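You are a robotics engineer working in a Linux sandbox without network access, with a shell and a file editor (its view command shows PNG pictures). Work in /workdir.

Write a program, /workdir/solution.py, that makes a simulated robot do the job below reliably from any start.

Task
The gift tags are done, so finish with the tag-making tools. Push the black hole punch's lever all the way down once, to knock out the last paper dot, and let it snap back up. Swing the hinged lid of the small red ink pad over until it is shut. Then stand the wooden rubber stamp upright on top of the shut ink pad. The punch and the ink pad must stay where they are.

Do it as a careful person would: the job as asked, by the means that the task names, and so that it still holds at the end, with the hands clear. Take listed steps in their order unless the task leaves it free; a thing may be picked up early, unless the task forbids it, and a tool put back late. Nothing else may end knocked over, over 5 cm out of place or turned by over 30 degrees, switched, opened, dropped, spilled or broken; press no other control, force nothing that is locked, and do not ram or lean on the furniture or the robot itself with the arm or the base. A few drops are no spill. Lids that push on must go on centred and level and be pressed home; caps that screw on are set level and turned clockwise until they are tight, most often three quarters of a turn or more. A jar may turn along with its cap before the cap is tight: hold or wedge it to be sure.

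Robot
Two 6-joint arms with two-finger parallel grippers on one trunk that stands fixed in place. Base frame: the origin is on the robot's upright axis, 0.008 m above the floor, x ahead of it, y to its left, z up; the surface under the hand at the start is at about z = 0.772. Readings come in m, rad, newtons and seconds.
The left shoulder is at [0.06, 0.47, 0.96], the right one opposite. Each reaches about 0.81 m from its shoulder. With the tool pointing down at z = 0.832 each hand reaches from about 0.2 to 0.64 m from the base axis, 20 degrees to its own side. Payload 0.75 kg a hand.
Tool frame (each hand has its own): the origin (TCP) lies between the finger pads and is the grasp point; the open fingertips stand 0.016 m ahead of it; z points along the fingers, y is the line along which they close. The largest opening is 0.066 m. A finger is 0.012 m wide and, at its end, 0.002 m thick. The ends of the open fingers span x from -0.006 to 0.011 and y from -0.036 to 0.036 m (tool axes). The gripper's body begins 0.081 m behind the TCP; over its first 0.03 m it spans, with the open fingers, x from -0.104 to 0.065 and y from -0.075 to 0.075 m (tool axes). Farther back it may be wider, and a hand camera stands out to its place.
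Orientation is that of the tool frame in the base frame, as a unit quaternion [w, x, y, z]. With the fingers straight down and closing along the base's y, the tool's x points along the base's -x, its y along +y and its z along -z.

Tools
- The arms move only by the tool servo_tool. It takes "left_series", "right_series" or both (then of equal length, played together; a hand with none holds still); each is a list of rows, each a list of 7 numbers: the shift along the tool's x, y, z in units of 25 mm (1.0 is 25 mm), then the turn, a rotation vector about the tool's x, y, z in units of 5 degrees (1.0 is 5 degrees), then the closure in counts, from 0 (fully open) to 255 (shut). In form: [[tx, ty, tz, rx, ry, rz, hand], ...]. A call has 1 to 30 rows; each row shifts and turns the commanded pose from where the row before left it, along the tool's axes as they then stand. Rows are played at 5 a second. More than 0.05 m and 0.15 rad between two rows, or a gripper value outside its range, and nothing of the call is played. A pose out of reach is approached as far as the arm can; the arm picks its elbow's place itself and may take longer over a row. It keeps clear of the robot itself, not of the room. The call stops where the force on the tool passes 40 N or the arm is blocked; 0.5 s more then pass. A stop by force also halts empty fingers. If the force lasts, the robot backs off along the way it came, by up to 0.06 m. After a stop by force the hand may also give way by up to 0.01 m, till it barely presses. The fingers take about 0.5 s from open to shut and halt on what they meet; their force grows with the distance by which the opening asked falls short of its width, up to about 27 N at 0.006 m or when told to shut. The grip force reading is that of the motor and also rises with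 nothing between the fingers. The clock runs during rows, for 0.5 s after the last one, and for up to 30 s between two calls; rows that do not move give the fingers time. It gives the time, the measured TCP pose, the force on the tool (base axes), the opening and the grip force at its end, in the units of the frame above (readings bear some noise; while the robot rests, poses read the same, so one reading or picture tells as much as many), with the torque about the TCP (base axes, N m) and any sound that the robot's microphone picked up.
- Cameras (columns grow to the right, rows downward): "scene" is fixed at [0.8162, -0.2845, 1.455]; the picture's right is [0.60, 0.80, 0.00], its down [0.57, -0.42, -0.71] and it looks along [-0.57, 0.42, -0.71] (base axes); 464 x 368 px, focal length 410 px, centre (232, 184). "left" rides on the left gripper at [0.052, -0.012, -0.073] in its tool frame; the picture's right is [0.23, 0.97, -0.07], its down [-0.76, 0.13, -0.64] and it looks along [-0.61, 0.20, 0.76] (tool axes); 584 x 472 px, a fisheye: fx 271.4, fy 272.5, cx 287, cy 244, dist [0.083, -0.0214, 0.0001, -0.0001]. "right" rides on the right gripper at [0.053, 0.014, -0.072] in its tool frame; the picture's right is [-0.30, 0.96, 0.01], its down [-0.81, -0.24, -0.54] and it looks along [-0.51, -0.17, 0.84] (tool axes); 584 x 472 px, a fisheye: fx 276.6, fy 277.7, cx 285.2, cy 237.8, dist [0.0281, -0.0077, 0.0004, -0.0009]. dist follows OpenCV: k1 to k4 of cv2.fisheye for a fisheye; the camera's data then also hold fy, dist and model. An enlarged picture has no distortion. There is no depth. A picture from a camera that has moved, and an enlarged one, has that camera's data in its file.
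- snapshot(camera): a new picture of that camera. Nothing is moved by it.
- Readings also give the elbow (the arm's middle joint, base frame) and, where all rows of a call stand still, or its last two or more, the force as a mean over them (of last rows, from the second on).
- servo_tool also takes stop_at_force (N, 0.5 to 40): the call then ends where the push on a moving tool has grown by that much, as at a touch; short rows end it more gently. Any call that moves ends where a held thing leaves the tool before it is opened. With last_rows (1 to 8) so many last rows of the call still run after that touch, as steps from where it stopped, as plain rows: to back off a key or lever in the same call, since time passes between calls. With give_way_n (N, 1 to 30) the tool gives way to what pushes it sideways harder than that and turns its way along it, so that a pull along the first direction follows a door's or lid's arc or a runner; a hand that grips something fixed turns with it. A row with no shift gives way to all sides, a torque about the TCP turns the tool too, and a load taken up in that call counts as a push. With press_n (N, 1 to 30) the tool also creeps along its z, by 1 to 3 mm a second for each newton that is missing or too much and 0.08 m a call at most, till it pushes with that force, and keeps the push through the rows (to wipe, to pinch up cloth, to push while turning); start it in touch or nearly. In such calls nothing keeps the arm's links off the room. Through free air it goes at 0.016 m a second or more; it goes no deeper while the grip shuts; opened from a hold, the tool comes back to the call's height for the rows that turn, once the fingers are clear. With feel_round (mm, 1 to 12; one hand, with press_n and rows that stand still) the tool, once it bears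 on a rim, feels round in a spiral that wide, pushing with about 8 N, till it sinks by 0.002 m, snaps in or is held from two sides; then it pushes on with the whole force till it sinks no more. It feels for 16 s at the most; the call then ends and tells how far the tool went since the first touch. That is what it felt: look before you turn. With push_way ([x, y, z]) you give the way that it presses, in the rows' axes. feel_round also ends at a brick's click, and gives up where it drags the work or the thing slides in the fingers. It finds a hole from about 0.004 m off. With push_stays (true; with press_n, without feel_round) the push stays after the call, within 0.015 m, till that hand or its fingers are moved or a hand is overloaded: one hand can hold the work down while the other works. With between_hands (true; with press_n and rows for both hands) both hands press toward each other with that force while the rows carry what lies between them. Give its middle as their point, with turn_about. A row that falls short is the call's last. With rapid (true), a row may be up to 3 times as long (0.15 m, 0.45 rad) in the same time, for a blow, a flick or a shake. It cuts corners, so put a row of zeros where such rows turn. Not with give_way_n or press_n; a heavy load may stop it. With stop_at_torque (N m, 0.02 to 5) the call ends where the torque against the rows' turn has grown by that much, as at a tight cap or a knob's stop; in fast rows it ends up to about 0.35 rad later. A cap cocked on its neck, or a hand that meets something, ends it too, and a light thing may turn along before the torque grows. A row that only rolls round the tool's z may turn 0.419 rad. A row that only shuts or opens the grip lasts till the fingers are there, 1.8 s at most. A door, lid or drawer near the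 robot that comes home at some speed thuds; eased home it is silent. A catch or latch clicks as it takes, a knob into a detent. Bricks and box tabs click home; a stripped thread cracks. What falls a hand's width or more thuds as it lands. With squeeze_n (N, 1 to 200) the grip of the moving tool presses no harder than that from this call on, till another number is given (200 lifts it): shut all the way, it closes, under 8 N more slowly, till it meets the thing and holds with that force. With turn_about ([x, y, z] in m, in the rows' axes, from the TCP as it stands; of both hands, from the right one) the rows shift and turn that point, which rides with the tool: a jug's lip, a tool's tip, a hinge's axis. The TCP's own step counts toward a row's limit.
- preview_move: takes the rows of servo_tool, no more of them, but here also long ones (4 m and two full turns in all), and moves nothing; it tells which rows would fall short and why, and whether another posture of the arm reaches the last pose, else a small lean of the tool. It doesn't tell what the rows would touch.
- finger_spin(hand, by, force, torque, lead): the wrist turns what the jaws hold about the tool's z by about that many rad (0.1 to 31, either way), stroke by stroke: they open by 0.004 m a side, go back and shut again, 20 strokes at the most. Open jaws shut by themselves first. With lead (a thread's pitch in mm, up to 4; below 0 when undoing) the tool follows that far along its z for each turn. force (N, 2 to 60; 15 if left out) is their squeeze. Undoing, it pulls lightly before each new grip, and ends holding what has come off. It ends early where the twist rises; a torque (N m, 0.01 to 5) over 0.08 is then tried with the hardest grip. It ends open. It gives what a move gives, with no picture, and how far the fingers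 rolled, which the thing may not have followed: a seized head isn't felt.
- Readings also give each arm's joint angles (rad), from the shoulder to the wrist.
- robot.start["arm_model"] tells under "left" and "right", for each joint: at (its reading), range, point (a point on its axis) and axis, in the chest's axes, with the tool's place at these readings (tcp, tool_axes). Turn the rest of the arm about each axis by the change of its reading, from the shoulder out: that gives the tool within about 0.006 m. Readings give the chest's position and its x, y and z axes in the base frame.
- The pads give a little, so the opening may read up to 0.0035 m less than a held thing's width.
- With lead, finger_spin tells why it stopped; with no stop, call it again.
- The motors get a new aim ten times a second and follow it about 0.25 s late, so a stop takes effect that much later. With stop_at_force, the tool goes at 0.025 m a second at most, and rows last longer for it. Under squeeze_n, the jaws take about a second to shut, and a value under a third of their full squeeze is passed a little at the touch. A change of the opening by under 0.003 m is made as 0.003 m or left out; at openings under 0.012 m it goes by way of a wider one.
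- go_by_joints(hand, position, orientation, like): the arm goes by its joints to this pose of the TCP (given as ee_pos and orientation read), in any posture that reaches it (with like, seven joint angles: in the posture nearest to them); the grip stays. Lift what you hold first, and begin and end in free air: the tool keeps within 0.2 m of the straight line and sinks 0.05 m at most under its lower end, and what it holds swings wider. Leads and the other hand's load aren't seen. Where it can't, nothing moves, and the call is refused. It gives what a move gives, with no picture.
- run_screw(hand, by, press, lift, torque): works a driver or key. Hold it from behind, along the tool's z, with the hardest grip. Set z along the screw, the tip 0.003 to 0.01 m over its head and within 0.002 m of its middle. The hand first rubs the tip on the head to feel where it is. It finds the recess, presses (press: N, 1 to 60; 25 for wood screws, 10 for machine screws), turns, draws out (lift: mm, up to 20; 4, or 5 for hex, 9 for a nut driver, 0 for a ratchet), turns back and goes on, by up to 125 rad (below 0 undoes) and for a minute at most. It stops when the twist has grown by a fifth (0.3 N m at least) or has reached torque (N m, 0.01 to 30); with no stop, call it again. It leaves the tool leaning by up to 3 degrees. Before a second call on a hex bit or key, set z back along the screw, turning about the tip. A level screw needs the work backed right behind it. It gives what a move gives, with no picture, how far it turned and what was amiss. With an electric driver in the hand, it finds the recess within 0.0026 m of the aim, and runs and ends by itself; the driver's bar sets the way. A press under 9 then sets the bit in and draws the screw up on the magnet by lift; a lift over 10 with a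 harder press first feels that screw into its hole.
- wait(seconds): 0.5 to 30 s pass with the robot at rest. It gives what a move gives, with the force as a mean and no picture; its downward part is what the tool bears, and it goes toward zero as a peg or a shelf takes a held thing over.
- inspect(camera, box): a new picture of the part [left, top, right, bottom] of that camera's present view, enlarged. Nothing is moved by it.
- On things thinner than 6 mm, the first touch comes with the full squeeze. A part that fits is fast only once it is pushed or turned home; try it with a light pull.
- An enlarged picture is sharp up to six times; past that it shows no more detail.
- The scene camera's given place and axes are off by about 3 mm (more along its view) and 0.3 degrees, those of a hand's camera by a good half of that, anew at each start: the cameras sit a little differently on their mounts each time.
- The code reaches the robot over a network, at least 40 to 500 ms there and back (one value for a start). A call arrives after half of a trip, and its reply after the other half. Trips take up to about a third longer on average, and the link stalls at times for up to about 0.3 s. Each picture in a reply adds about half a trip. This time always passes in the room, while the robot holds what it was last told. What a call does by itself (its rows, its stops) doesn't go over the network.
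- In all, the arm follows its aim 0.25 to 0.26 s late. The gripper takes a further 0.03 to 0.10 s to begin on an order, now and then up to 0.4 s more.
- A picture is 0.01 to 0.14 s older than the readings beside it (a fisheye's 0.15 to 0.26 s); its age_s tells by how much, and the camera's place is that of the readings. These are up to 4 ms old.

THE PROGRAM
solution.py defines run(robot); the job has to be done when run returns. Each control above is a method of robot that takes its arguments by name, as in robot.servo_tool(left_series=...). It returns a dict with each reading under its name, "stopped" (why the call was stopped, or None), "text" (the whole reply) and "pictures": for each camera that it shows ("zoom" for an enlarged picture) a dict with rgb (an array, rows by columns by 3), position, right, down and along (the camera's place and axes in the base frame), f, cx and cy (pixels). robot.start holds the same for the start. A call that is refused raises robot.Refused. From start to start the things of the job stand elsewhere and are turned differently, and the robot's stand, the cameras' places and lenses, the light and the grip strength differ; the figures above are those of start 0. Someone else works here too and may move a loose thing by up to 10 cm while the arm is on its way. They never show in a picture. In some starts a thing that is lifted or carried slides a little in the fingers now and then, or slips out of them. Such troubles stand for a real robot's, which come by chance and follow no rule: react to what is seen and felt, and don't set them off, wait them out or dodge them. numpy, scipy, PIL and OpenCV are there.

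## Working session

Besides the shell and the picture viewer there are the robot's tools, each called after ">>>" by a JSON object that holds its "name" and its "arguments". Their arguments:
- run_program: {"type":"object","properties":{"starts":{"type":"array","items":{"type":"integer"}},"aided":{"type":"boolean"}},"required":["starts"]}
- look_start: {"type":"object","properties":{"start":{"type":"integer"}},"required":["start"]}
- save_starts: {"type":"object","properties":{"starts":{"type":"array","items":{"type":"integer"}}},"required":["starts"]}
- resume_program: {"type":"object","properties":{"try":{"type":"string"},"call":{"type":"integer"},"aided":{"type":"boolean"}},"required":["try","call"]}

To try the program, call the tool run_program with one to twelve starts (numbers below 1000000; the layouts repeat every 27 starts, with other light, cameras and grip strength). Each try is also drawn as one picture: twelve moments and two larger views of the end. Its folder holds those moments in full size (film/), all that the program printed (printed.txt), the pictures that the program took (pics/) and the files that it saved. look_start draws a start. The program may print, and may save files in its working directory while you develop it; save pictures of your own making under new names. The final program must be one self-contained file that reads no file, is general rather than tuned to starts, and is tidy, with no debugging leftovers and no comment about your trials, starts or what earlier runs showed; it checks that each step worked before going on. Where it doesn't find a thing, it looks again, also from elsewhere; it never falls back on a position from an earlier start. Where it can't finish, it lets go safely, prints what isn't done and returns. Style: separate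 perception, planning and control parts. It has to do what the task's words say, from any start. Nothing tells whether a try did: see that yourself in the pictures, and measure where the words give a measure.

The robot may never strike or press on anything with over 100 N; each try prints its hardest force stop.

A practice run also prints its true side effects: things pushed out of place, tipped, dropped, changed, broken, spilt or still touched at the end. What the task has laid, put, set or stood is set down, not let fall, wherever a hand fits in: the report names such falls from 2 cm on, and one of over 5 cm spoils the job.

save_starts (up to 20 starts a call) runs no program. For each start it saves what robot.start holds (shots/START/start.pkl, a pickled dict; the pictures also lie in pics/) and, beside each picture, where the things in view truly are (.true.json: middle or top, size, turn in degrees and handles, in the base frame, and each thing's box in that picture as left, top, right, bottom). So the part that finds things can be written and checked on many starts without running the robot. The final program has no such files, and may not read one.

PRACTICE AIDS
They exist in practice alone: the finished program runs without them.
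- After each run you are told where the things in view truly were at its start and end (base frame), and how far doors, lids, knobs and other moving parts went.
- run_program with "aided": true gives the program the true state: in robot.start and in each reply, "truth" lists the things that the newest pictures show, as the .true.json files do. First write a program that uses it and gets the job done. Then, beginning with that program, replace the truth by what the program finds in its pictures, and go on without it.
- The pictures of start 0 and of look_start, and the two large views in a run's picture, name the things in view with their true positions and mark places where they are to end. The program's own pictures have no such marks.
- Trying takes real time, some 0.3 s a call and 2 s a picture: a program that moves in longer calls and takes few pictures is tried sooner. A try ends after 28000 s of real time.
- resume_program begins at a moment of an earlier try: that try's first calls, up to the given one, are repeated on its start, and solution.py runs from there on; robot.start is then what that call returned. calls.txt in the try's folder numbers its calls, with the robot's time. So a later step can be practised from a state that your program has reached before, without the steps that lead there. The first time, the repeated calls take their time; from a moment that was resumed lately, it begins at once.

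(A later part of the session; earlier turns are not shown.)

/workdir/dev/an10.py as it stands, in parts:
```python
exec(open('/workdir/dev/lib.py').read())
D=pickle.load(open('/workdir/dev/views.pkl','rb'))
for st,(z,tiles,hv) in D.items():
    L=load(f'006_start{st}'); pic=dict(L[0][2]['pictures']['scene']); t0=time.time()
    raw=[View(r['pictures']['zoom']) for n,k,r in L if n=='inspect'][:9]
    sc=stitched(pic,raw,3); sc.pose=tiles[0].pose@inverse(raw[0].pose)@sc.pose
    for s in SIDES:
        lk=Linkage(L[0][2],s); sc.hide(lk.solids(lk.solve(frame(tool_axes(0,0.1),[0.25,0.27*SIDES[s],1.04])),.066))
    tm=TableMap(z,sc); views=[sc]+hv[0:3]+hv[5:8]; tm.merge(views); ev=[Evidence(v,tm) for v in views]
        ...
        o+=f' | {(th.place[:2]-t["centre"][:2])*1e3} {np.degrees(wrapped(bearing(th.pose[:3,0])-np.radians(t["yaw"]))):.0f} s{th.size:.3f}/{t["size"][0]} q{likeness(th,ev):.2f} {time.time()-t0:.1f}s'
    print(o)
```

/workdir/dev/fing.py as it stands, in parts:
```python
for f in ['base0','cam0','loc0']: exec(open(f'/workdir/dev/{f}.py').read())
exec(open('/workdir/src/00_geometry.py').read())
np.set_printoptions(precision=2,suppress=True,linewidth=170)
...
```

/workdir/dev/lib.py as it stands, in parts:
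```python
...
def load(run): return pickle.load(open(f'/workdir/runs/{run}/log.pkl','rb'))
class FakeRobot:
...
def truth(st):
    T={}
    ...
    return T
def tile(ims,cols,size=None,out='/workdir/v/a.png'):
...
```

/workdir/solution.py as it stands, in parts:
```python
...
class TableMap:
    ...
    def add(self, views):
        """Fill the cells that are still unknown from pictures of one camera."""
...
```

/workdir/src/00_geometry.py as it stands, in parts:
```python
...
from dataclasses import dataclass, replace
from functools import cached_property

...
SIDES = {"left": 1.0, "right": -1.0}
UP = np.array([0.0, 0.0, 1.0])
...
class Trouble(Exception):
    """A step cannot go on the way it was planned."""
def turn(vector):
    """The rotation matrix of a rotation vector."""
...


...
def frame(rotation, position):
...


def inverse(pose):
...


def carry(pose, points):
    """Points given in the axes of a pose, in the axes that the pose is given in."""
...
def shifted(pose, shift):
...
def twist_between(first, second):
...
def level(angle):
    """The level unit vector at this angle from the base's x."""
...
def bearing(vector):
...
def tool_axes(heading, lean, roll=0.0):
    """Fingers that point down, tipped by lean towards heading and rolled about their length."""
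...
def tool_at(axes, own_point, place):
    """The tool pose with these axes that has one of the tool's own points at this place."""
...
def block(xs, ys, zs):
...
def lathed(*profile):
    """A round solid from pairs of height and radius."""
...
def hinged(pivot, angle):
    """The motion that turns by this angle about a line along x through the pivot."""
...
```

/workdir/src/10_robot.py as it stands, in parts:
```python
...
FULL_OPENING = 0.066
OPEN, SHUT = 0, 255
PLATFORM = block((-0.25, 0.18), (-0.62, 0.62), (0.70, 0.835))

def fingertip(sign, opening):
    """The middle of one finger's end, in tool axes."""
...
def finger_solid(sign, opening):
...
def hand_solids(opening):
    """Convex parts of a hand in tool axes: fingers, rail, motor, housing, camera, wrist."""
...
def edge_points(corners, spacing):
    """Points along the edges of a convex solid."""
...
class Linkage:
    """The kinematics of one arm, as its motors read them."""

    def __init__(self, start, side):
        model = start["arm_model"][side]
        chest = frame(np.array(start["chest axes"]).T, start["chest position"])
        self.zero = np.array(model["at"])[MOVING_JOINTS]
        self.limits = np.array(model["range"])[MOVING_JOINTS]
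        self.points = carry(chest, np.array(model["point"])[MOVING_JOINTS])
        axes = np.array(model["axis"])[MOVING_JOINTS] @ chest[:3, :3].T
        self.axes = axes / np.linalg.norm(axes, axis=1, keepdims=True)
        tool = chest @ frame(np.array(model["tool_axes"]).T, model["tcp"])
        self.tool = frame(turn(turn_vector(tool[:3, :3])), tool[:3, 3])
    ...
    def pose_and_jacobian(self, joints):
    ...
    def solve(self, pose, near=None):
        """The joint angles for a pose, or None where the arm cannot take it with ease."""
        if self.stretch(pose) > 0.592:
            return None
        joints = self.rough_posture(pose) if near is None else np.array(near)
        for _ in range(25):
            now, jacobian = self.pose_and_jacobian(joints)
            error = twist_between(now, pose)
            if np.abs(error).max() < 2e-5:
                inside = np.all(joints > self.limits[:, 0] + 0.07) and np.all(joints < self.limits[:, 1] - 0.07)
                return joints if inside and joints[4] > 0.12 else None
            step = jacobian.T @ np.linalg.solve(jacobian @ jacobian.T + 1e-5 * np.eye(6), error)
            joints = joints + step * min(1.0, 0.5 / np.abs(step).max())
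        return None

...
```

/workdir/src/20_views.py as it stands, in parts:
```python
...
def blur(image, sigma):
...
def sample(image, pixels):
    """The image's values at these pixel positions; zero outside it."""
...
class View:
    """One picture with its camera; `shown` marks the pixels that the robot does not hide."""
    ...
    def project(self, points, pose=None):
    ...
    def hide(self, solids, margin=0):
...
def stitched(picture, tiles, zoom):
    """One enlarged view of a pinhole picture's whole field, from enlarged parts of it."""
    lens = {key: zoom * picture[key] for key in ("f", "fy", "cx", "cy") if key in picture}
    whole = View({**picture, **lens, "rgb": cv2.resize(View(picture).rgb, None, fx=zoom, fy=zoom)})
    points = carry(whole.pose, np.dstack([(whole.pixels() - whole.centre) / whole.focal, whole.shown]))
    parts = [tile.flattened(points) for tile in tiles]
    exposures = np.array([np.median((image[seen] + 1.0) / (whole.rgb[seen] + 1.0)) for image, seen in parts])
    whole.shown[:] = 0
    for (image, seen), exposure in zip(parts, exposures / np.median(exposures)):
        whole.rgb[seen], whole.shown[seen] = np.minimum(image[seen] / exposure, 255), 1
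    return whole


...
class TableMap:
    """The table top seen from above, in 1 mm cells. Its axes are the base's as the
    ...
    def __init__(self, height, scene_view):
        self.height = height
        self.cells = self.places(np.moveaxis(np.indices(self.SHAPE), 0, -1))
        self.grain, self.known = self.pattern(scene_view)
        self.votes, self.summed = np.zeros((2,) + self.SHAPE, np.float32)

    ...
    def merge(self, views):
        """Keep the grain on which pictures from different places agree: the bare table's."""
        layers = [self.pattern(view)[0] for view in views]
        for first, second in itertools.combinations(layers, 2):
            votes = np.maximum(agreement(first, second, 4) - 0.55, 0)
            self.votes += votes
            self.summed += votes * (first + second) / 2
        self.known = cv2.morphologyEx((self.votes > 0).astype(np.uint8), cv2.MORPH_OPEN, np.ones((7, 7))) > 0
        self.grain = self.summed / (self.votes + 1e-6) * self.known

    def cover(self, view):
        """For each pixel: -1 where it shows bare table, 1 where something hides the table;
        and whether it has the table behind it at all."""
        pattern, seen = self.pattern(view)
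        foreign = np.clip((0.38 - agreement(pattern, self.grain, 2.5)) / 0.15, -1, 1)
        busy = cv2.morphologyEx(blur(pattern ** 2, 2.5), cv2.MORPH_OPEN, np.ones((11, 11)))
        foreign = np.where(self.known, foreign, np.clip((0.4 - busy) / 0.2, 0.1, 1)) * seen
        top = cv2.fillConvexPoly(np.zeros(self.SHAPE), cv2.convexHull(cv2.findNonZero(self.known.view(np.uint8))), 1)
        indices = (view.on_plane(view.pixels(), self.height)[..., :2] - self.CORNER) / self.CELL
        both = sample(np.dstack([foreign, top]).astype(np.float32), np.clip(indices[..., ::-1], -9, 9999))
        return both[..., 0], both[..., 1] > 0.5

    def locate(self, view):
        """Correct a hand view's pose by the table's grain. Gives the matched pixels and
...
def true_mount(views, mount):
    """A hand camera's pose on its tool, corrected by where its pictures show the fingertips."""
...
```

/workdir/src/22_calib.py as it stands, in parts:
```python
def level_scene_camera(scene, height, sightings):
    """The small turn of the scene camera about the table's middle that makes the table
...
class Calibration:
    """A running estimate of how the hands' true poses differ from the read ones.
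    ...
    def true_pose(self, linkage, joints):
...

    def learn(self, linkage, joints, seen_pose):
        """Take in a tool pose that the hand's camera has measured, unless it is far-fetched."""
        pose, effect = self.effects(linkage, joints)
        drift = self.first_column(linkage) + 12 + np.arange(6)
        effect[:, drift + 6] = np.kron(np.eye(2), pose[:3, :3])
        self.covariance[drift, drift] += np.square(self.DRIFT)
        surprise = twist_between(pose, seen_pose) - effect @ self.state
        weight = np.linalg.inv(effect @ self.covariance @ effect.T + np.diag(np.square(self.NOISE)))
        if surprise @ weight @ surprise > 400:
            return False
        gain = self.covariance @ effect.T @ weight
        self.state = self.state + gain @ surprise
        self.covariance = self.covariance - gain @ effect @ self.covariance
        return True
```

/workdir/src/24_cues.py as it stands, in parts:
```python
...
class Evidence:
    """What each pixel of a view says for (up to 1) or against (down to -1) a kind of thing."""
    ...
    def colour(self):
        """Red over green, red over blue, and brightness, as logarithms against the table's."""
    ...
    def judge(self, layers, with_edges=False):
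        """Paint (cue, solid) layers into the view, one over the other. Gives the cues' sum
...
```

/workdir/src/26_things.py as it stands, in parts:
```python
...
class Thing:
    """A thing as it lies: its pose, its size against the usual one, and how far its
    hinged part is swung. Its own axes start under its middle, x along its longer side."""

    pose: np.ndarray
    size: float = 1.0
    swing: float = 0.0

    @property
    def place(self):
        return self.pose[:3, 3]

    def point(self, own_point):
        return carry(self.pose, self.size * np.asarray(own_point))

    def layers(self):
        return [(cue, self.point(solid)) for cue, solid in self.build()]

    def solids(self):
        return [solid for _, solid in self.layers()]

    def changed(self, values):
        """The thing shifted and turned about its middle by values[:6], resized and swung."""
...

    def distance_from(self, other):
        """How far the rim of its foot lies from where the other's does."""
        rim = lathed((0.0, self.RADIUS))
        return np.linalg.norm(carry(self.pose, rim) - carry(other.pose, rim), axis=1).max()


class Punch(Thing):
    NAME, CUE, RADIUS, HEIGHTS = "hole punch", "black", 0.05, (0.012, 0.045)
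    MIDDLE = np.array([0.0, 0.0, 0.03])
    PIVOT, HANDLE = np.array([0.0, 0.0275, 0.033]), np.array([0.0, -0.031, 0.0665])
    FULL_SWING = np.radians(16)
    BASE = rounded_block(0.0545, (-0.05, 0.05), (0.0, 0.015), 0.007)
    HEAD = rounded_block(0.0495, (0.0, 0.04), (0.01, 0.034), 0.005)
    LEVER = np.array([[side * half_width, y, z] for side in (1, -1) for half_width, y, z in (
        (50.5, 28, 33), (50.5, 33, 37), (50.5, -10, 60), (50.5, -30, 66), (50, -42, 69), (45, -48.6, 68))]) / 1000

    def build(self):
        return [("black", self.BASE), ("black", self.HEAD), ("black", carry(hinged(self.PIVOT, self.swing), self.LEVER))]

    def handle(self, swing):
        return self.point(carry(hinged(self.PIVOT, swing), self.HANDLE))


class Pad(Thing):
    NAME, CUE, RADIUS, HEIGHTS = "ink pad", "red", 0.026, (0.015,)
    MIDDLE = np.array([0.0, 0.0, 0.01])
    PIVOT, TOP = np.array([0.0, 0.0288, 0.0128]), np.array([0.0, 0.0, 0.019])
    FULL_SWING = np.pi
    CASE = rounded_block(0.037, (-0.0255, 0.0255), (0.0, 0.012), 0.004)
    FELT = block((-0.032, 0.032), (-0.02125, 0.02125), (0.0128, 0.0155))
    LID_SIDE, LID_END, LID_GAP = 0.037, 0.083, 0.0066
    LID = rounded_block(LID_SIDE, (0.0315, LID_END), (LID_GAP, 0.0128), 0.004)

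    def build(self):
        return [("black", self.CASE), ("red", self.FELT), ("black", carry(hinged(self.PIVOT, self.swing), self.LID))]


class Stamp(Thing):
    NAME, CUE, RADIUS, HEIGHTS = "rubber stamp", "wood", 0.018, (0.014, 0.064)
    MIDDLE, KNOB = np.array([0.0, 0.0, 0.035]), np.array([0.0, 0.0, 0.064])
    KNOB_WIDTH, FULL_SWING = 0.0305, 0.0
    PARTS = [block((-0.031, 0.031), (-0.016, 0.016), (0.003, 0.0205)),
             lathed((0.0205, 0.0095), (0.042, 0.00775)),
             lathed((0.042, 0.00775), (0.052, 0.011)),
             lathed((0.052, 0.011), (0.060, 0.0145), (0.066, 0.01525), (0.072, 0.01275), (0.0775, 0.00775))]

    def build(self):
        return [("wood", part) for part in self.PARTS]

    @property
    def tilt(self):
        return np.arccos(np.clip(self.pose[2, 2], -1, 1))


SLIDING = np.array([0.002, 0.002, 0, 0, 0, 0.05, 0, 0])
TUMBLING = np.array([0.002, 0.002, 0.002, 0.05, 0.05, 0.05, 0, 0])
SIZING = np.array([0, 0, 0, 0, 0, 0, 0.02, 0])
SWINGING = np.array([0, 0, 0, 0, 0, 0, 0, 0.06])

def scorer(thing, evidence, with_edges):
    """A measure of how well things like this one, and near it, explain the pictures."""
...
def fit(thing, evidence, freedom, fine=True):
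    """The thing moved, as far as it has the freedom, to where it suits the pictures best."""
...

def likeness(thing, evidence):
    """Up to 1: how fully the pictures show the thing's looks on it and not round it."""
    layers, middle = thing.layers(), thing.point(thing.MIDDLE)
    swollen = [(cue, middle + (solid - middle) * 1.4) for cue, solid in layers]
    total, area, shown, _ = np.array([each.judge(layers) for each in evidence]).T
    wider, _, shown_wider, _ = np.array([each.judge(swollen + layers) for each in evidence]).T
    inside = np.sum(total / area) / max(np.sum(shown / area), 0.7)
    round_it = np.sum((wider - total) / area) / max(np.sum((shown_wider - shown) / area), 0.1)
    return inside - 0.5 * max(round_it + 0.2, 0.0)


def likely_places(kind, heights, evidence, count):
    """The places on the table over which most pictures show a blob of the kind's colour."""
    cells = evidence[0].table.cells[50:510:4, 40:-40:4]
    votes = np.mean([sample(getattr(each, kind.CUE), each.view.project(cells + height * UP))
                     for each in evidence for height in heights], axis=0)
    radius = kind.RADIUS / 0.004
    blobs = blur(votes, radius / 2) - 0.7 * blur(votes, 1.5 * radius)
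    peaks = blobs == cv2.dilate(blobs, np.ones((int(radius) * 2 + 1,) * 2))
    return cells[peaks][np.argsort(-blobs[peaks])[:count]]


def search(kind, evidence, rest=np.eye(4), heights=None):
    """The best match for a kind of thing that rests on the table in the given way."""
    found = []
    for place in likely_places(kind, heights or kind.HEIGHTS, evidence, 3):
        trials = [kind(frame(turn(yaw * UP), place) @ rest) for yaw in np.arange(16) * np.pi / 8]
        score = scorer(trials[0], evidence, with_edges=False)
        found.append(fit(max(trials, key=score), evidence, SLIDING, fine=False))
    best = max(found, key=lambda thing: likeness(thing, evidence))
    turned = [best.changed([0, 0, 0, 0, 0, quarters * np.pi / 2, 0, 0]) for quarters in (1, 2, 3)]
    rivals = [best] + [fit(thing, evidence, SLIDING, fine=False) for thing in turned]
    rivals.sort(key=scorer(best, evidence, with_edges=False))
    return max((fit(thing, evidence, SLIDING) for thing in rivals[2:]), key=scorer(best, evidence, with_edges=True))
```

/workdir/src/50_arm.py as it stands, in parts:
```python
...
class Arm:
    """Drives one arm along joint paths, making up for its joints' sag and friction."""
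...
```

View /workdir/v/a.png

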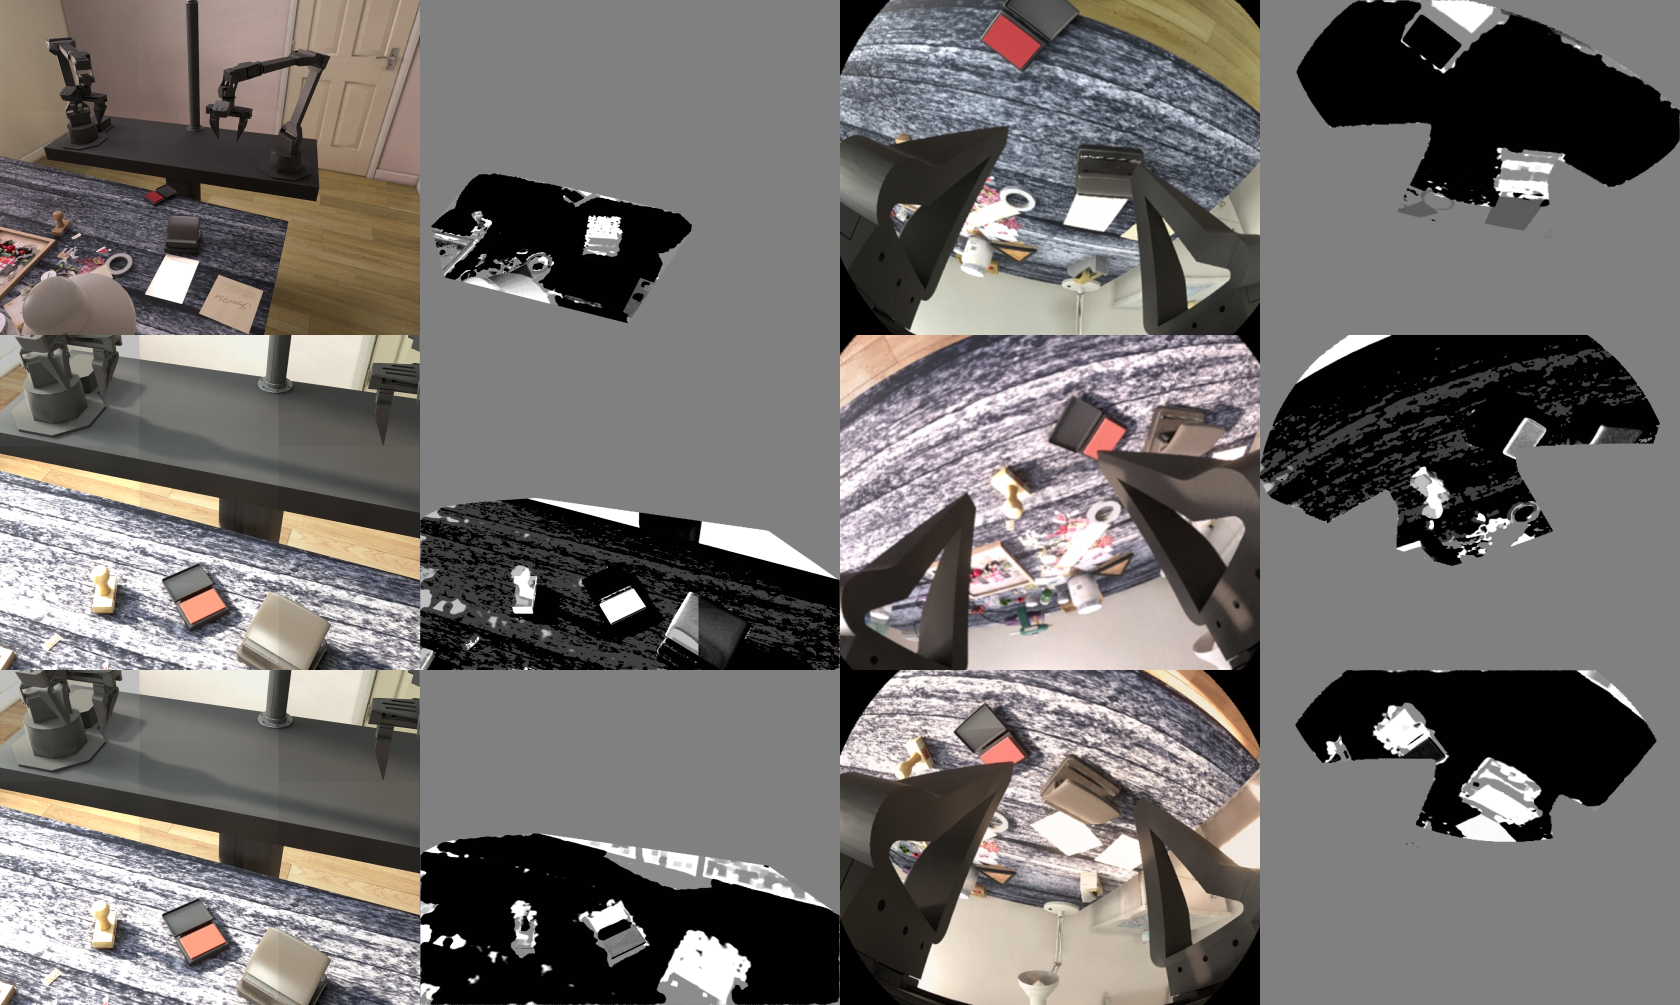

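```bash
cd /workdir && python - <<'E'
s=open('src/20_views.py').read()
s=s.replace("exposures / np.median(exposures)","exposures / exposures.min()").replace("np.minimum(image[seen] / exposure, 255), 1","image[seen] / exposure, 1")
s=s.replace('''        self.grain = self.summed / (self.votes + 1e-6) * self.known
''','''        self.grain = self.summed / (self.votes + 1e-6) * self.known
        wide = cv2.morphologyEx(self.known.astype(np.uint8), cv2.MORPH_OPEN, np.ones((31, 31)), borderValue=0)
        if wide.any():
            cv2.fillConvexPoly(self.extent, cv2.convexHull(cv2.findNonZero(wide)), 1)
''').replace("self.votes, self.summed = np.zeros((2,)","self.votes, self.summed, self.extent = np.zeros((3,)")
s=s.replace('''        top = cv2.fillConvexPoly(np.zeros(self.SHAPE), cv2.convexHull(cv2.findNonZero(self.known.view(np.uint8))), 1)
''','').replace("[foreign, top]","[foreign, self.extent]")
open('src/20_views.py','w').write(s)
s=open('src/26_things.py').read()
a=s.index('def likeness'); b=s.index('def likely_places')
s=s[:a]+'''def likeness(thing, evidence):
    """Up to 1: how fully the pictures show the thing's looks on it and not round it."""
    layers, middle = thing.layers(), thing.point(thing.MIDDLE)
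    swollen = [(layers[0][0], middle + (solid - middle) * 1.4) for _, solid in layers]
    total, area, shown, _ = np.array([each.judge(layers) for each in evidence]).T
    wider, wider_area, _, _ = np.array([each.judge(swollen + layers) for each in evidence]).T
    contrast = 0.65 * total / area - 0.35 * (wider - total) / np.maximum(wider_area - area, 0.5 * area)
    return contrast.sum() / max(np.sum(shown / area), 0.4 * len(evidence), 0.6)


'''+s[b:]
s=s.replace("evidence, 3):","evidence, 4):")
open('src/26_things.py','w').write(s)
s=open('dev/an10.py').read()
s=s.replace("for st,(z","ims=[]\nfor st,(z").replace("    print(o)","""        if kind is Punch:
            for e in ev[:2]: ims+=[crop(e,th),crop(e,th,'black')]
    print(o)
tile(ims,8)""")
open('dev/an10.py','w').write(s)
E
cat >> dev/lib.py <<'E'
def crop(e,th,cue=None,n=200,zoom=1.4,extra=()):
    v=getattr(e,'view',e); P=[v.project(s) for s in th.solids()]
    A=np.vstack(P);c=(A.max(0)+A.min(0))/2;S=n/(np.ptp(A,axis=0).max()*zoom)
    src=v.rgb if cue is None else np.dstack([(getattr(e,cue)*127+128).astype(np.uint8)]*3)
    im=cv2.warpAffine(src,np.c_[np.eye(2)*S,n/2-c*S],(n,n),flags=cv2.INTER_CUBIC)
    for q in P: cv2.polylines(im,[cv2.convexHull(np.round((q-c)*S+n/2).astype(np.int32))],True,(0,255,0),1)
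    for q in extra: cv2.polylines(im,[cv2.convexHull(np.round((v.project(q)-c)*S+n/2).astype(np.int32))],True,(255,255,0),1)
    return im
E
python dev/an10.py
```

```text
1 None 1.8s | [-7.  -0.5] -1 s1.000/0.114 q0.43 1.0s | [-7.5  -1.25] 0 s0.980/0.075 q0.50 0.7s | [-7.75 -2.  ] 180 s1.000/0.062 q0.90 0.8s
2 None 1.6s | [5.   4.25] -1 s0.980/0.109 q0.44 1.0s | [0.25 6.75] -0 s0.995/0.075 q0.64 0.7s | [-1.5  3. ] -0 s1.000/0.062 q0.73 0.8s
3 None 1.6s | [ 2.75 -1.  ] 0 s1.002/0.114 q0.42 1.0s | [1.25 2.25] -0 s0.990/0.075 q0.46 0.7s | [0.25 1.25] -0 s1.000/0.062 q0.98 0.8s
8 None 1.6s | [4.75 2.75] -0 s0.985/0.11 q0.46 1.1s | [2.75 0.5 ] -0 s0.985/0.075 q0.55 0.7s | [3.25 0.5 ] 0 s1.000/0.062 q0.58 0.8s
12 None 1.5s | [ 1.  -1.5] 2 s0.985/0.112 q0.46 1.0s | [-0.5  -2.75] 0 s0.980/0.075 q0.59 0.7s | [-0.5 -1. ] 0 s0.993/0.062 q0.79 0.8s
15 None 1.7s | [8.  0.5] -1 s1.005/0.107 q0.32 1.1s | [ 5.   -1.75] -1 s0.988/0.075 q0.47 0.7s | [ 4.25 -3.25] -1 s1.000/0.062 q0.76 0.8s
24 None 1.7s | [-3.  -1.5] 1 s0.975/0.108 q0.36 1.2s | [-3.75 -2.5 ] 1 s0.990/0.075 q0.60 0.7s | [-2.25 -3.75] -179 s1.000/0.062 q0.87 0.8s
28 None 1.7s | [-1.25 -1.  ] -0 s1.000/0.114 q0.43 0.9s | [-3.25 -2.25] 1 s0.968/0.075 q0.49 0.8s | [-2.75 -2.25] 180 s1.000/0.062 q0.95 0.7s
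```

View /workdir/v/a.png

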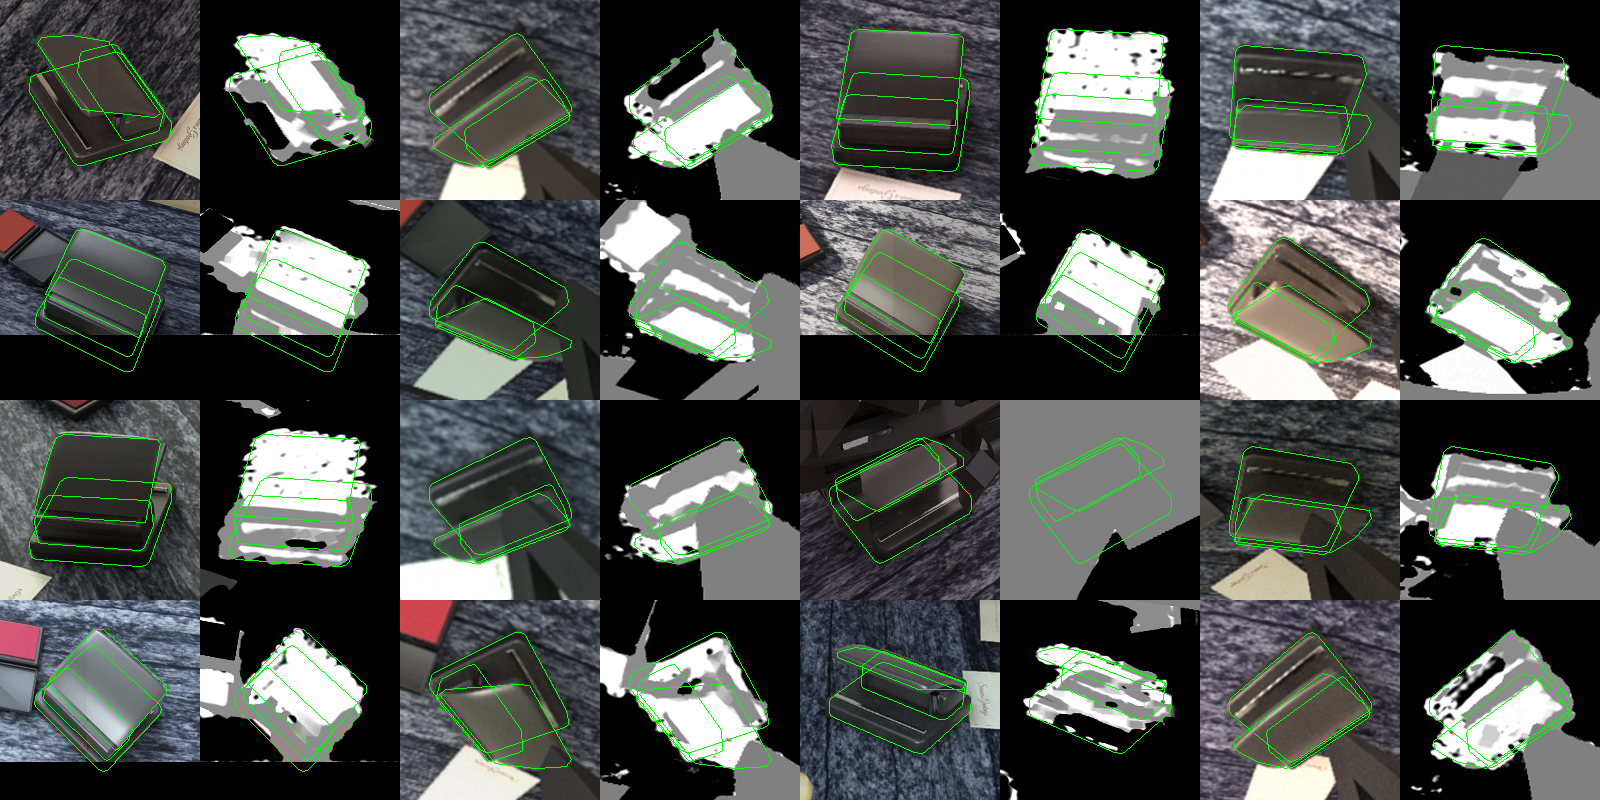

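```bash
cd /workdir && python - <<'E'
s=open('src/26_things.py').read()
s=s.replace('''    NAME, CUE, RADIUS, HEIGHTS = "hole punch", "black", 0.05, (0.012, 0.045)
''','''    NAME, RADIUS, HEIGHTS, CONVINCING = "hole punch", 0.05, (0.012, 0.045), 0.2
''').replace('''    NAME, CUE, RADIUS, HEIGHTS = "ink pad", "red", 0.026, (0.015,)
''','''    NAME, RADIUS, HEIGHTS, CONVINCING = "ink pad", 0.026, (0.015,), 0.3
''').replace('''    NAME, CUE, RADIUS, HEIGHTS = "rubber stamp", "wood", 0.018, (0.014, 0.064)
''','''    NAME, RADIUS, HEIGHTS, CONVINCING = "rubber stamp", 0.018, (0.014, 0.064), 0.45
    cue = "wood"
''').replace('''    swing: float = 0.0

''','''    swing: float = 0.0
    cue = "black"

''',1).replace('''    def build(self):
        return [("black", self.CASE)''','''    @property
    def cue(self):
        return "red" if self.swing < 2 else "black"

    def build(self):
        return [("black", self.CASE)''').replace('''    def distance_from(self, other):''','''    def ways_to_lie(self, height):
        return [self]

    def distance_from(self, other):''').replace('''        return np.arccos(np.clip(self.pose[2, 2], -1, 1))
''','''        return np.arccos(np.clip(self.pose[2, 2], -1, 1))

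    def ways_to_lie(self, height):
        """As it is, and on the table: upright, on its long side, on its short side."""
        rests = (([0, 0, 0], 0.0), ([np.pi / 2, 0, 0], 0.016), ([0, 1.89, 0], 0.036))
        return [self] + [replace(self, pose=frame(turn(tip), [*self.place[:2], height + lift])) for tip, lift in rests]
''')
a=s.index('def likely_places')
s=s[:a]+'''def in_sight(thing, evidence):
    """Whether some picture shows most of the place where the thing should be."""
    verdicts = [each.judge(thing.layers()) for each in evidence]
    return any(shown > 0.6 * area for _, area, shown, _ in verdicts)


def likely_places(like, evidence, count):
    """The places on the table over which most pictures show a blob of this thing's colour."""
    cells = evidence[0].table.cells[50:510:4, 40:-40:4] * [1, 1, 0]
    votes = np.mean([sample(getattr(each, like.cue), each.view.project(cells + like.point(height * UP) * UP))
                     for each in evidence for height in like.HEIGHTS], axis=0)
    radius = like.RADIUS / 0.004
    blobs = blur(votes, radius / 2) - 0.7 * blur(votes, 1.5 * radius)
    peaks = blobs == cv2.dilate(blobs, np.ones((int(radius) * 2 + 1,) * 2))
    return cells[peaks][np.argsort(-blobs[peaks])[:count]]


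def best_of(rivals, evidence, freedom):
    """Of several guesses at one thing in one place, the one that can be fitted best."""
    first = rivals[0]
    rivals = sorted((fit(thing, evidence, freedom, fine=False) for thing in rivals), key=scorer(first, evidence, False))
    return max((fit(thing, evidence, freedom) for thing in [first] + rivals[-2:]), key=scorer(first, evidence, True))


def search(like, evidence):
    """The best match, anywhere on the table, for a thing that lies the way this one does."""
    found = [fit(like, evidence, SLIDING, fine=False)]
    for place in likely_places(like, evidence, 4):
        x, y, _ = place - like.point(like.MIDDLE)
        trials = [like.changed([x, y, 0, 0, 0, yaw, 0, 0]) for yaw in np.arange(16) * np.pi / 8]
        found.append(fit(max(trials, key=scorer(trials[0], evidence, False)), evidence, SLIDING, fine=False))
    best = max(found, key=lambda thing: likeness(thing, evidence))
    return best_of([best.changed([0, 0, 0, 0, 0, yaw, 0, 0]) for yaw in np.arange(4) * np.pi / 2], evidence, SLIDING)


def find(like, evidence):
    """The thing as the pictures show it now, or None where they do not show it."""
    found = [search(way, evidence) for way in like.ways_to_lie(evidence[0].table.height)]
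    best = max(found, key=lambda thing: likeness(thing, evidence))
    return best if likeness(best, evidence) > best.CONVINCING else None


'''
open('src/26_things.py','w').write(s)
s=open('src/22_calib.py').read()
s=s.replace('''    def learn(self''','''    def joints_for(self, linkage, pose, near):
        """The joint readings, close to the given ones, at which the tool truly has this pose."""
        for _ in range(4):
            jacobian = linkage.pose_and_jacobian(near)[1]
            error = twist_between(self.true_pose(linkage, near), pose)
            near = near + jacobian.T @ np.linalg.solve(jacobian @ jacobian.T + 1e-5 * np.eye(6), error)
        if np.abs(error).max() > 0.002:
            raise Trouble("a pose on the way is out of the arm's reach")
        return near

    def learn(self''')
open('src/22_calib.py','w').write(s+'\n' if not s.endswith('\n\n\n') else s)
s=open('src/00_geometry.py').read()
s=s.replace('from functools import cached_property','from functools import cached_property, lru_cache, partial')
open('src/00_geometry.py','w').write(s)
E
cat > src/28_eyes.py <<'E'
class Eyes:
    """Takes the pictures and gives them their places in the map's axes."""

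    def __init__(self, robot, arms):
        self.robot, self.arms = robot, arms
        pictures = robot.start["pictures"]
        self.scene = View(pictures["scene"])
        self.levelling = np.eye(4)
        self.mounts = {arm: inverse(arm.read_pose) @ View(pictures[arm.side]).pose for arm in arms}
        self.calibration = Calibration(self.scene.pose[:3, 3])
        self.table = None

    def hand_pose(self, arm):
        return self.calibration.true_pose(arm.linkage, arm.joints)

    def enlarged(self, box):
        return View(self.robot.inspect(camera="scene", box=[int(edge) for edge in box])["pictures"]["zoom"])

    def levelled(self, view):
        view.pose = self.levelling @ view.pose
        for arm in self.arms:
            error = self.hand_pose(arm) @ inverse(arm.read_pose)
            view.hide([carry(error, solid) for solid in arm.linkage.solids(arm.joints, arm.opening)])
        return view

    def overview(self):
        """All of the table that the scene camera sees, three times enlarged."""
        size = np.array(self.scene.shown.shape[::-1])
        pixels = self.scene.project(block(np.linspace(0.25, 0.72, 24), np.linspace(-0.45, 0.45, 46), [TABLE_GUESS]))
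        corners = block(*np.linspace(0, size * 2 / 3 - 3, 3).T, [0])[:, :2]
        tiles = [self.enlarged([*low, *(low + size / 3 + 3)]) for low in corners
                 if np.all((pixels > low) & (pixels < low + size / 3), axis=1).sum() > 5]
        return self.levelled(stitched(self.robot.start["pictures"]["scene"], tiles, 3))

    def close_ups(self, places, margin):
        """The scene camera's enlarged view round these places; none if they are outside its field."""
        points = carry(inverse(self.levelling), places)[:, None] + lathed((0.0, margin), (0.07, margin / 2))
        pixels = np.clip(self.scene.project(points.reshape(-1, 3)), 0, self.scene.shown.shape[::-1])
        if np.ptp(pixels, axis=0).min() < 20:
            return []
        return [self.levelled(self.enlarged([*pixels.min(axis=0), *pixels.max(axis=0)]))]

    def shoot(self, arm):
        """A hand camera's view with the fingers masked, its arm, and the arm's posture."""
        view = View(self.robot.snapshot(camera=arm.side)["pictures"][arm.side])
        view.pose = self.mounts[arm]
        view.hide([edge_points(finger_solid(sign, arm.opening), 0.01) for sign in (1, -1)], 3 if self.table else 10)
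        return view, arm, arm.joints

    def fix(self, view, arm, joints):
        """Place a hand view on the map and learn from it where the hand truly is."""
        view.pose = expected = self.calibration.true_pose(arm.linkage, joints) @ self.mounts[arm]
        matches = self.table.locate(view)
        if matches and self.calibration.learn(arm.linkage, joints, view.pose @ inverse(self.mounts[arm])):
            return matches
        view.pose = expected
        return None

    def draw_map(self, scene, height, shots):
        """Start the map and the calibration afresh; gives the sightings of the table."""
        self.table, self.calibration = TableMap(height, scene), Calibration(scene.pose[:3, 3])
        fixes = [(shot, self.fix(*shot)) for shot in shots]
        if {arm for (_, arm, _), matches in fixes if matches} != set(self.arms):
            raise Trouble("the hand cameras do not recognise the table top")
        return [(view, *matches) for (view, _, _), matches in fixes if matches]

    def calibrate(self, scene, shots):
        """Find the cameras' mounts, the table's height and the arms' errors from a survey."""
        for arm in self.arms:
            self.mounts[arm] = true_mount([view for view, owner, _ in shots if owner is arm], self.mounts[arm])
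        correction = level_scene_camera(scene, TABLE_GUESS, self.draw_map(scene, TABLE_GUESS, shots))
        self.levelling, scene.pose = correction @ self.levelling, correction @ scene.pose
        self.draw_map(scene, TABLE_GUESS, shots)
        eye = scene.pose[2, 3]
        self.draw_map(scene, eye + (TABLE_GUESS - eye) / self.calibration.scale, shots)

    def weigh(self, views):
        self.table.merge(views)
        return [Evidence(view, self.table) for view in views]

    def look(self, arm, place):
        """Evidence from this arm's camera, and from the scene camera round a place."""
        shot = self.shoot(arm)
        close_ups = self.close_ups([place], 0.1)
        self.fix(*shot)
        return self.weigh([shot[0]] + close_ups)


E
cat > src/30_plan.py <<'E'
# ======================================================================================
# Planning
# ======================================================================================

@lru_cache(maxsize=8)
def hand_points(opening):
    """Points on the hand in tool axes, and which of them belong to the fingers."""
    points = np.vstack([edge_points(solid, 0.012) for solid in hand_solids(opening)])
    return points, points[:, 2] > -0.06


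class Room:
    """What a hand has to keep clear of: the table, the robot's stand, the clutter at
    the table's back, and the given solids."""

    def __init__(self, height, solids=()):
        self.height = height
        fixed = [PLATFORM, block((0.70, 1.2), (-1, 1), (0, 1.6))]
        self.bodies = [(solid.min(axis=0), solid.max(axis=0), np.unique(ConvexHull(solid).equations.round(5), axis=0))
                       for solid in [*fixed, *solids]]

    def gap(self, points):
        """The least distance of these points from the solids, up to 0.04 m."""
        least = 0.04
        for low, high, faces in self.bodies:
            near = points[np.all((points > low - least) & (points < high + least), axis=1)]
            if len(near):
                least = min(least, (near @ faces[:, :3].T + faces[:, 3]).max(axis=1).min())
        return least

    def hand_gap(self, pose, opening):
        """The same for a hand, of which only the fingers may come down to the table."""
        own, fingers = hand_points(round(opening, 3))
        points = carry(pose, own)
        return min(self.gap(points), points[~fingers, 2].min() - self.height)


def route(start, goal, pose_of, room, opening):
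    """Postures that lead from one posture to another, rising over what is in the way."""
    def gap(joints):
        pose = pose_of(joints)
        return min(room.hand_gap(pose, opening), pose[2, 3] - room.height - 0.03)

    enough = min(0.03, gap(start) - 0.003, gap(goal) - 0.003)
    for rise in (0.0, 0.1, 0.2, 0.35, 0.5):
        lift = np.array([0, -rise, 0.4 * rise, 0, 0.5 * rise, 0])
        corners = [start, start + lift, goal + lift, goal]
        path = [joints for a, b in zip(corners, corners[1:])
                for joints in np.linspace(a, b, int(np.abs(b - a).max() / 0.04) + 2)]
        if all(gap(joints) >= enough for joints in path):
            return corners[1:] if rise else [goal]
    raise Trouble("there is no free way for the arm")


def rest_posture(linkage, scene_picture):
    """A posture drawn back from the table that hides little of it from the scene camera."""
    work = block(np.linspace(0.30, 0.62, 17), np.linspace(-0.32, 0.32, 33), [TABLE_GUESS])

    def left_in_view(joints):
        view = View(scene_picture)
        view.hide(linkage.solids(joints, FULL_OPENING))
        return sample(view.shown, view.project(work)[None]).sum()

    places = [(0.25, 0.30), (0.29, 0.39), (0.30, 0.47), (0.18, 0.27)]
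    postures = [linkage.solve(frame(tool_axes(0, 0.1), [x, y * linkage.sign, 1.04])) for x, y in places]
    return max((joints for joints in postures if joints is not None), key=left_in_view)


def viewpoints(linkage, round_number):
    """Postures from which a hand's camera overlooks its half of the table; others each round."""
    shift = [0.025 * (round_number % 3), -0.04 * (round_number % 2), 0.01 * (round_number % 4)]
    spots = [((0.34, 0.10, 0.99), 0.0, 0.2), ((0.49, 0.13, 0.95), -0.7, 0.35), ((0.52, 0.25, 0.97), -1.3, 0.15)]
    poses = [frame(tool_axes(heading * linkage.sign, lean), np.add(place, shift) * [1, linkage.sign, 1])
             for place, heading, lean in spots]
    return [joints for joints in map(linkage.solve, poses) if joints is not None]


@dataclass
class Move:
    """One way to do a step: `path` gives the tool's poses for the thing as it lies."""

    arm: object
    path: object
    merit: float


def reachable(linkage, poses):
    joints = None
    for pose in poses:
        before, joints = joints, linkage.solve(pose, joints)
        if joints is None or joints[4] < 0.25 or (before is not None and np.abs(joints - before).max() > 1.2):
            return False
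    return True


def best_move(moves, thing, room, opening):
    """The move of most merit that is in reach and has room; None if there is none."""
    best, top = None, -np.inf
    for move in sorted(moves, key=lambda move: -move.merit):
        if move.merit <= top:
            break
        poses, linkage = move.path(thing), move.arm.linkage
        stretch = max(map(linkage.stretch, poses))
        if stretch > linkage.REACH:
            continue
        gap = min(room.hand_gap(pose, opening) for pose in poses)
        merit = move.merit - 3 * max(1 - gap / 0.02, 0) ** 2 - 8 * max(stretch - 0.56, 0)
        if gap > 0.004 and merit > top and reachable(linkage, poses):
            best, top = move, merit
    return best


def press_path(axes, punch):
    """Shut fingers: high over the lever's handle, just over it, and with the lever down."""
    top, bottom = punch.handle(0.0), punch.handle(punch.FULL_SWING)
    return [tool_at(axes, fingertip(1, 0.0), place) for place in (top + 0.06 * UP, top + 0.008 * UP, bottom)]


def press_moves(arms, punch):
    for arm, lean, roll in itertools.product(arms, np.arange(6) * 0.12, (0.0, 0.7, -0.7)):
        axes = tool_axes(bearing(punch.place - arm.linkage.shoulder), lean, roll)
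        yield Move(arm, partial(press_path, axes), -2 * lean - 0.1 * abs(roll))


def lid_path(edge, inward, skew, lean, finger, pad):
    """One open finger, leaning like a ramp: over a spot beside the lid's edge, low beside
    it, down at the table, under the lid, round the hinge with it, and up off the shut lid."""
    axes = pad.pose[:3, :3] @ tool_axes(inward + skew, lean, -finger * np.pi / 2)

    def pose(depth, height, swing=pad.swing, lift=0.0):
        own = edge + depth * level(inward) + height * UP
        place = pad.point(carry(hinged(pad.PIVOT, swing), own)) + lift * UP
        return tool_at(axes, fingertip(finger, FULL_OPENING), place)

    entry = [pose(-0.008, 0.003, lift=lift) for lift in (0.07, 0.035, 0.008, 0.0)] + [pose(0.0065, 0.003)]
    swings = np.linspace(pad.swing, pad.FULL_SWING, 13)[1:]
    arc = [pose(*np.array([[0.0065, 0.003], [0.013, 0.005]]).T @ [1 - share, share], swing)
           for swing, share in zip(swings, np.clip((swings - pad.swing - 0.15) / 0.7, 0, 1))]
    return entry + arc + [shifted(arc[-1], 0.06 * UP)]


def lid_moves(arms, pad):
    edges = [([x, pad.LID_END, 0], -np.pi / 2, -4 * abs(x)) for x in (0.0, 0.022, -0.022)]
    edges += [([side * pad.LID_SIDE, y, 0], (1 + side) * np.pi / 2, 30 * (y - 0.08))
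              for side in (1, -1) for y in (0.071, 0.060)]
    ways = itertools.product(arms, edges, np.radians([0, 15, -15, 30, -30, 45, -45]), np.radians([52, 44, 36]), (1, -1))
    for arm, (edge, inward, merit), skew, lean, finger in ways:
        yield Move(arm, partial(lid_path, np.array(edge), inward, skew, lean, finger), merit + 3 * lean - skew ** 2)


E
python - <<'E'
s=open('/workdir/src/10_robot.py').read()
s=s.replace("PLATFORM = ","TABLE_GUESS = 0.78\nPLATFORM = ").replace('''as its motors read them."""
''','''as its motors read them."""

    REACH = 0.592
''').replace("self.stretch(pose) > 0.592","self.stretch(pose) > self.REACH")
open('/workdir/src/10_robot.py','w').write(s)
E
cat >> dev/lib.py <<'E'
def true_things(st):
    T=truth(st); z=T['rubber stamp']['foot_top_z'][0]; out={}
    for kind,tn in((Punch,'hole punch'),(Pad,'red ink pad'),(Stamp,'rubber stamp')):
        t=T.get(tn,{'centre':[.482,.23],'yaw':-39}); out[kind]=kind(frame(turn(np.radians(t['yaw'])*UP),[*t['centre'][:2],z]))
    return z,out
def arms_of(st):
    start=pickle.load(open(f'/workdir/shots/{st}/start.pkl','rb')); return [Arm(FakeRobot(start),s) for s in SIDES]
E
cat > dev/an13.py <<'E'
exec(open('/workdir/dev/lib.py').read())
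for st in range(27):
    z,T=true_things(st); arms=arms_of(st); t0=time.time()
    m=best_move(press_moves(arms,T[Punch]),T[Punch],Room(z,T[Pad].solids()+T[Stamp].solids()),0.0)
    room=Room(z,T[Punch].solids()+T[Stamp].solids()); l=best_move(lid_moves(arms,T[Pad]),T[Pad],room,.066)
    o=f'{st} press {m.arm.side} {m.merit:.2f} | '
    if l:
        e,i,sk,le,f=l.path.args; P=l.path(T[Pad]); o+=f'{l.arm.side} {e[:2]*1e3} skew {np.degrees(sk):.0f} lean {np.degrees(le):.0f} f{f} gap {min(room.hand_gap(p,.066) for p in P)*1e3:.0f} tcpz {(P[3][2,3]-z)*1e3:.0f} {l.arm.linkage.solve(P[3])}'
    print(o,f'{time.time()-t0:.1f}s')
E
python dev/an13.py
```

```text
0 press left -0.00 | left [ 0. 83.] skew 0 lean 52 f-1 gap 26 tcpz 39 [ 1.14  0.55  2.01 -2.03  0.5   0.89] 0.0s
1 press left -0.00 | left [22. 83.] skew -15 lean 52 f1 gap 9 tcpz 39 [ 0.8   0.77  1.49  1.44  0.45 -0.24] 0.8s
2 press left -0.00 | left [37. 71.] skew 15 lean 52 f1 gap 17 tcpz 39 [ 0.72  0.54  2.02  1.49  0.8  -0.8 ] 0.3s
3 press left -0.00 | left [-37.  60.] skew 0 lean 52 f-1 gap 15 tcpz 39 [ 0.91  0.48  2.07 -2.16  0.44  0.94] 0.6s
4 press left -0.00 | left [-37.  71.] skew 30 lean 52 f-1 gap 18 tcpz 39 [ 1.15  0.6   1.81 -1.34  0.83  0.6 ] 0.4s
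5 press left -0.00 | right [37. 71.] skew -15 lean 52 f-1 gap 26 tcpz 39 [ 0.78  1.    1.05  1.09  0.77 -0.02] 0.2s
6 press left -0.00 | left [22. 83.] skew 0 lean 52 f-1 gap 23 tcpz 39 [ 1.21  0.57  1.88 -2.04  0.36  0.76] 0.1s
7 press left -0.00 | right [ 0. 83.] skew 0 lean 52 f1 gap 23 tcpz 39 [ 1.31  0.92  1.22 -0.9   1.38  0.57] 0.1s
8 press left -0.00 | right [ 0. 83.] skew -15 lean 52 f1 gap 28 tcpz 39 [ 1.04  0.59  1.93 -2.05  0.44  0.84] 0.1s
9 press left -0.00 | right [-37.  71.] skew 0 lean 52 f1 gap 28 tcpz 39 [ 1.16  0.86  1.29 -1.17  0.8   0.2 ] 0.1s
10 press left -0.00 | left [-37.  71.] skew 0 lean 52 f1 gap 19 tcpz 39 [ 1.24  0.81  1.41 -0.66  1.59 -2.24] 0.2s
11 press left -0.00 | left [ 0. 83.] skew 0 lean 52 f1 gap 28 tcpz 39 [ 0.83  0.47  2.11  2.22  0.47 -1.01] 0.0s
12 press left -0.00 | right [-22.  83.] skew -15 lean 52 f-1 gap 18 tcpz 39 [ 0.55  0.84  1.34  1.16  0.88 -0.3 ] 0.1s
13 press left -0.00 | right [-37.  71.] skew 15 lean 52 f1 gap 16 tcpz 39 [ 1.19  1.05  0.89 -1.    1.08  0.11] 0.3s
14 press left -0.00 | right [22. 83.] skew -30 lean 52 f-1 gap 7 tcpz 39 [ 0.45  1.14  0.71  0.96  1.17 -0.06] 0.8s
15 press left -0.00 | left [22. 83.] skew 15 lean 52 f1 gap 13 tcpz 39 [ 0.38  1.1   0.78  0.94  1.36 -0.23] 0.4s
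16 press left -0.00 | left [ 0. 83.] skew 0 lean 52 f-1 gap 28 tcpz 39 [ 1.17  0.61  1.81 -1.3   0.88  0.64] 0.0s
17 press left -0.00 | left [ 0. 83.] skew 15 lean 52 f1 gap 20 tcpz 39 [ 0.62  0.9   1.22  1.16  0.66 -0.06] 0.1s
18 press left -0.00 | right [37. 71.] skew 0 lean 52 f1 gap 28 tcpz 39 [ 1.12  0.66  1.75 -1.43  0.73  0.57] 0.1s
19 press left -0.00 | right [37. 60.] skew -45 lean 52 f1 gap 11 tcpz 39 [ 1.09  0.69  1.71 -1.7   0.46  0.54] 1.2s
20 press left -0.00 | right [ 0. 83.] skew 0 lean 52 f1 gap 28 tcpz 39 [ 1.13  0.62  1.77 -1.67  0.49  0.54] 0.1s
21 press left -0.00 | left [37. 71.] skew -15 lean 52 f1 gap 24 tcpz 39 [ 1.    0.62  1.81  1.69  0.52 -0.6 ] 0.3s
22 press left -0.00 | right [37. 71.] skew 0 lean 52 f1 gap 25 tcpz 39 [ 1.13  0.65  1.75 -1.18  0.99  0.64] 0.2s
23 press left -0.00 | right [ 0. 83.] skew 0 lean 52 f1 gap 28 tcpz 39 [ 1.11  0.62  1.78 -1.81  0.41  0.59] 0.0s
24 press left -0.00 | right [37. 71.] skew 0 lean 52 f-1 gap 25 tcpz 39 [ 0.68  0.82  1.41  1.32  0.6  -0.23] 0.1s
25 press left -0.00 | right [ 0. 83.] skew 0 lean 52 f-1 gap 17 tcpz 39 [ 0.41  0.98  1.06  0.93  1.36 -0.43] 0.0s
26 press left -0.00 | right [-37.  71.] skew 15 lean 52 f1 gap 19 tcpz 39 [ 1.04  0.99  1.01 -1.04  0.71 -0.09] 0.2s
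```

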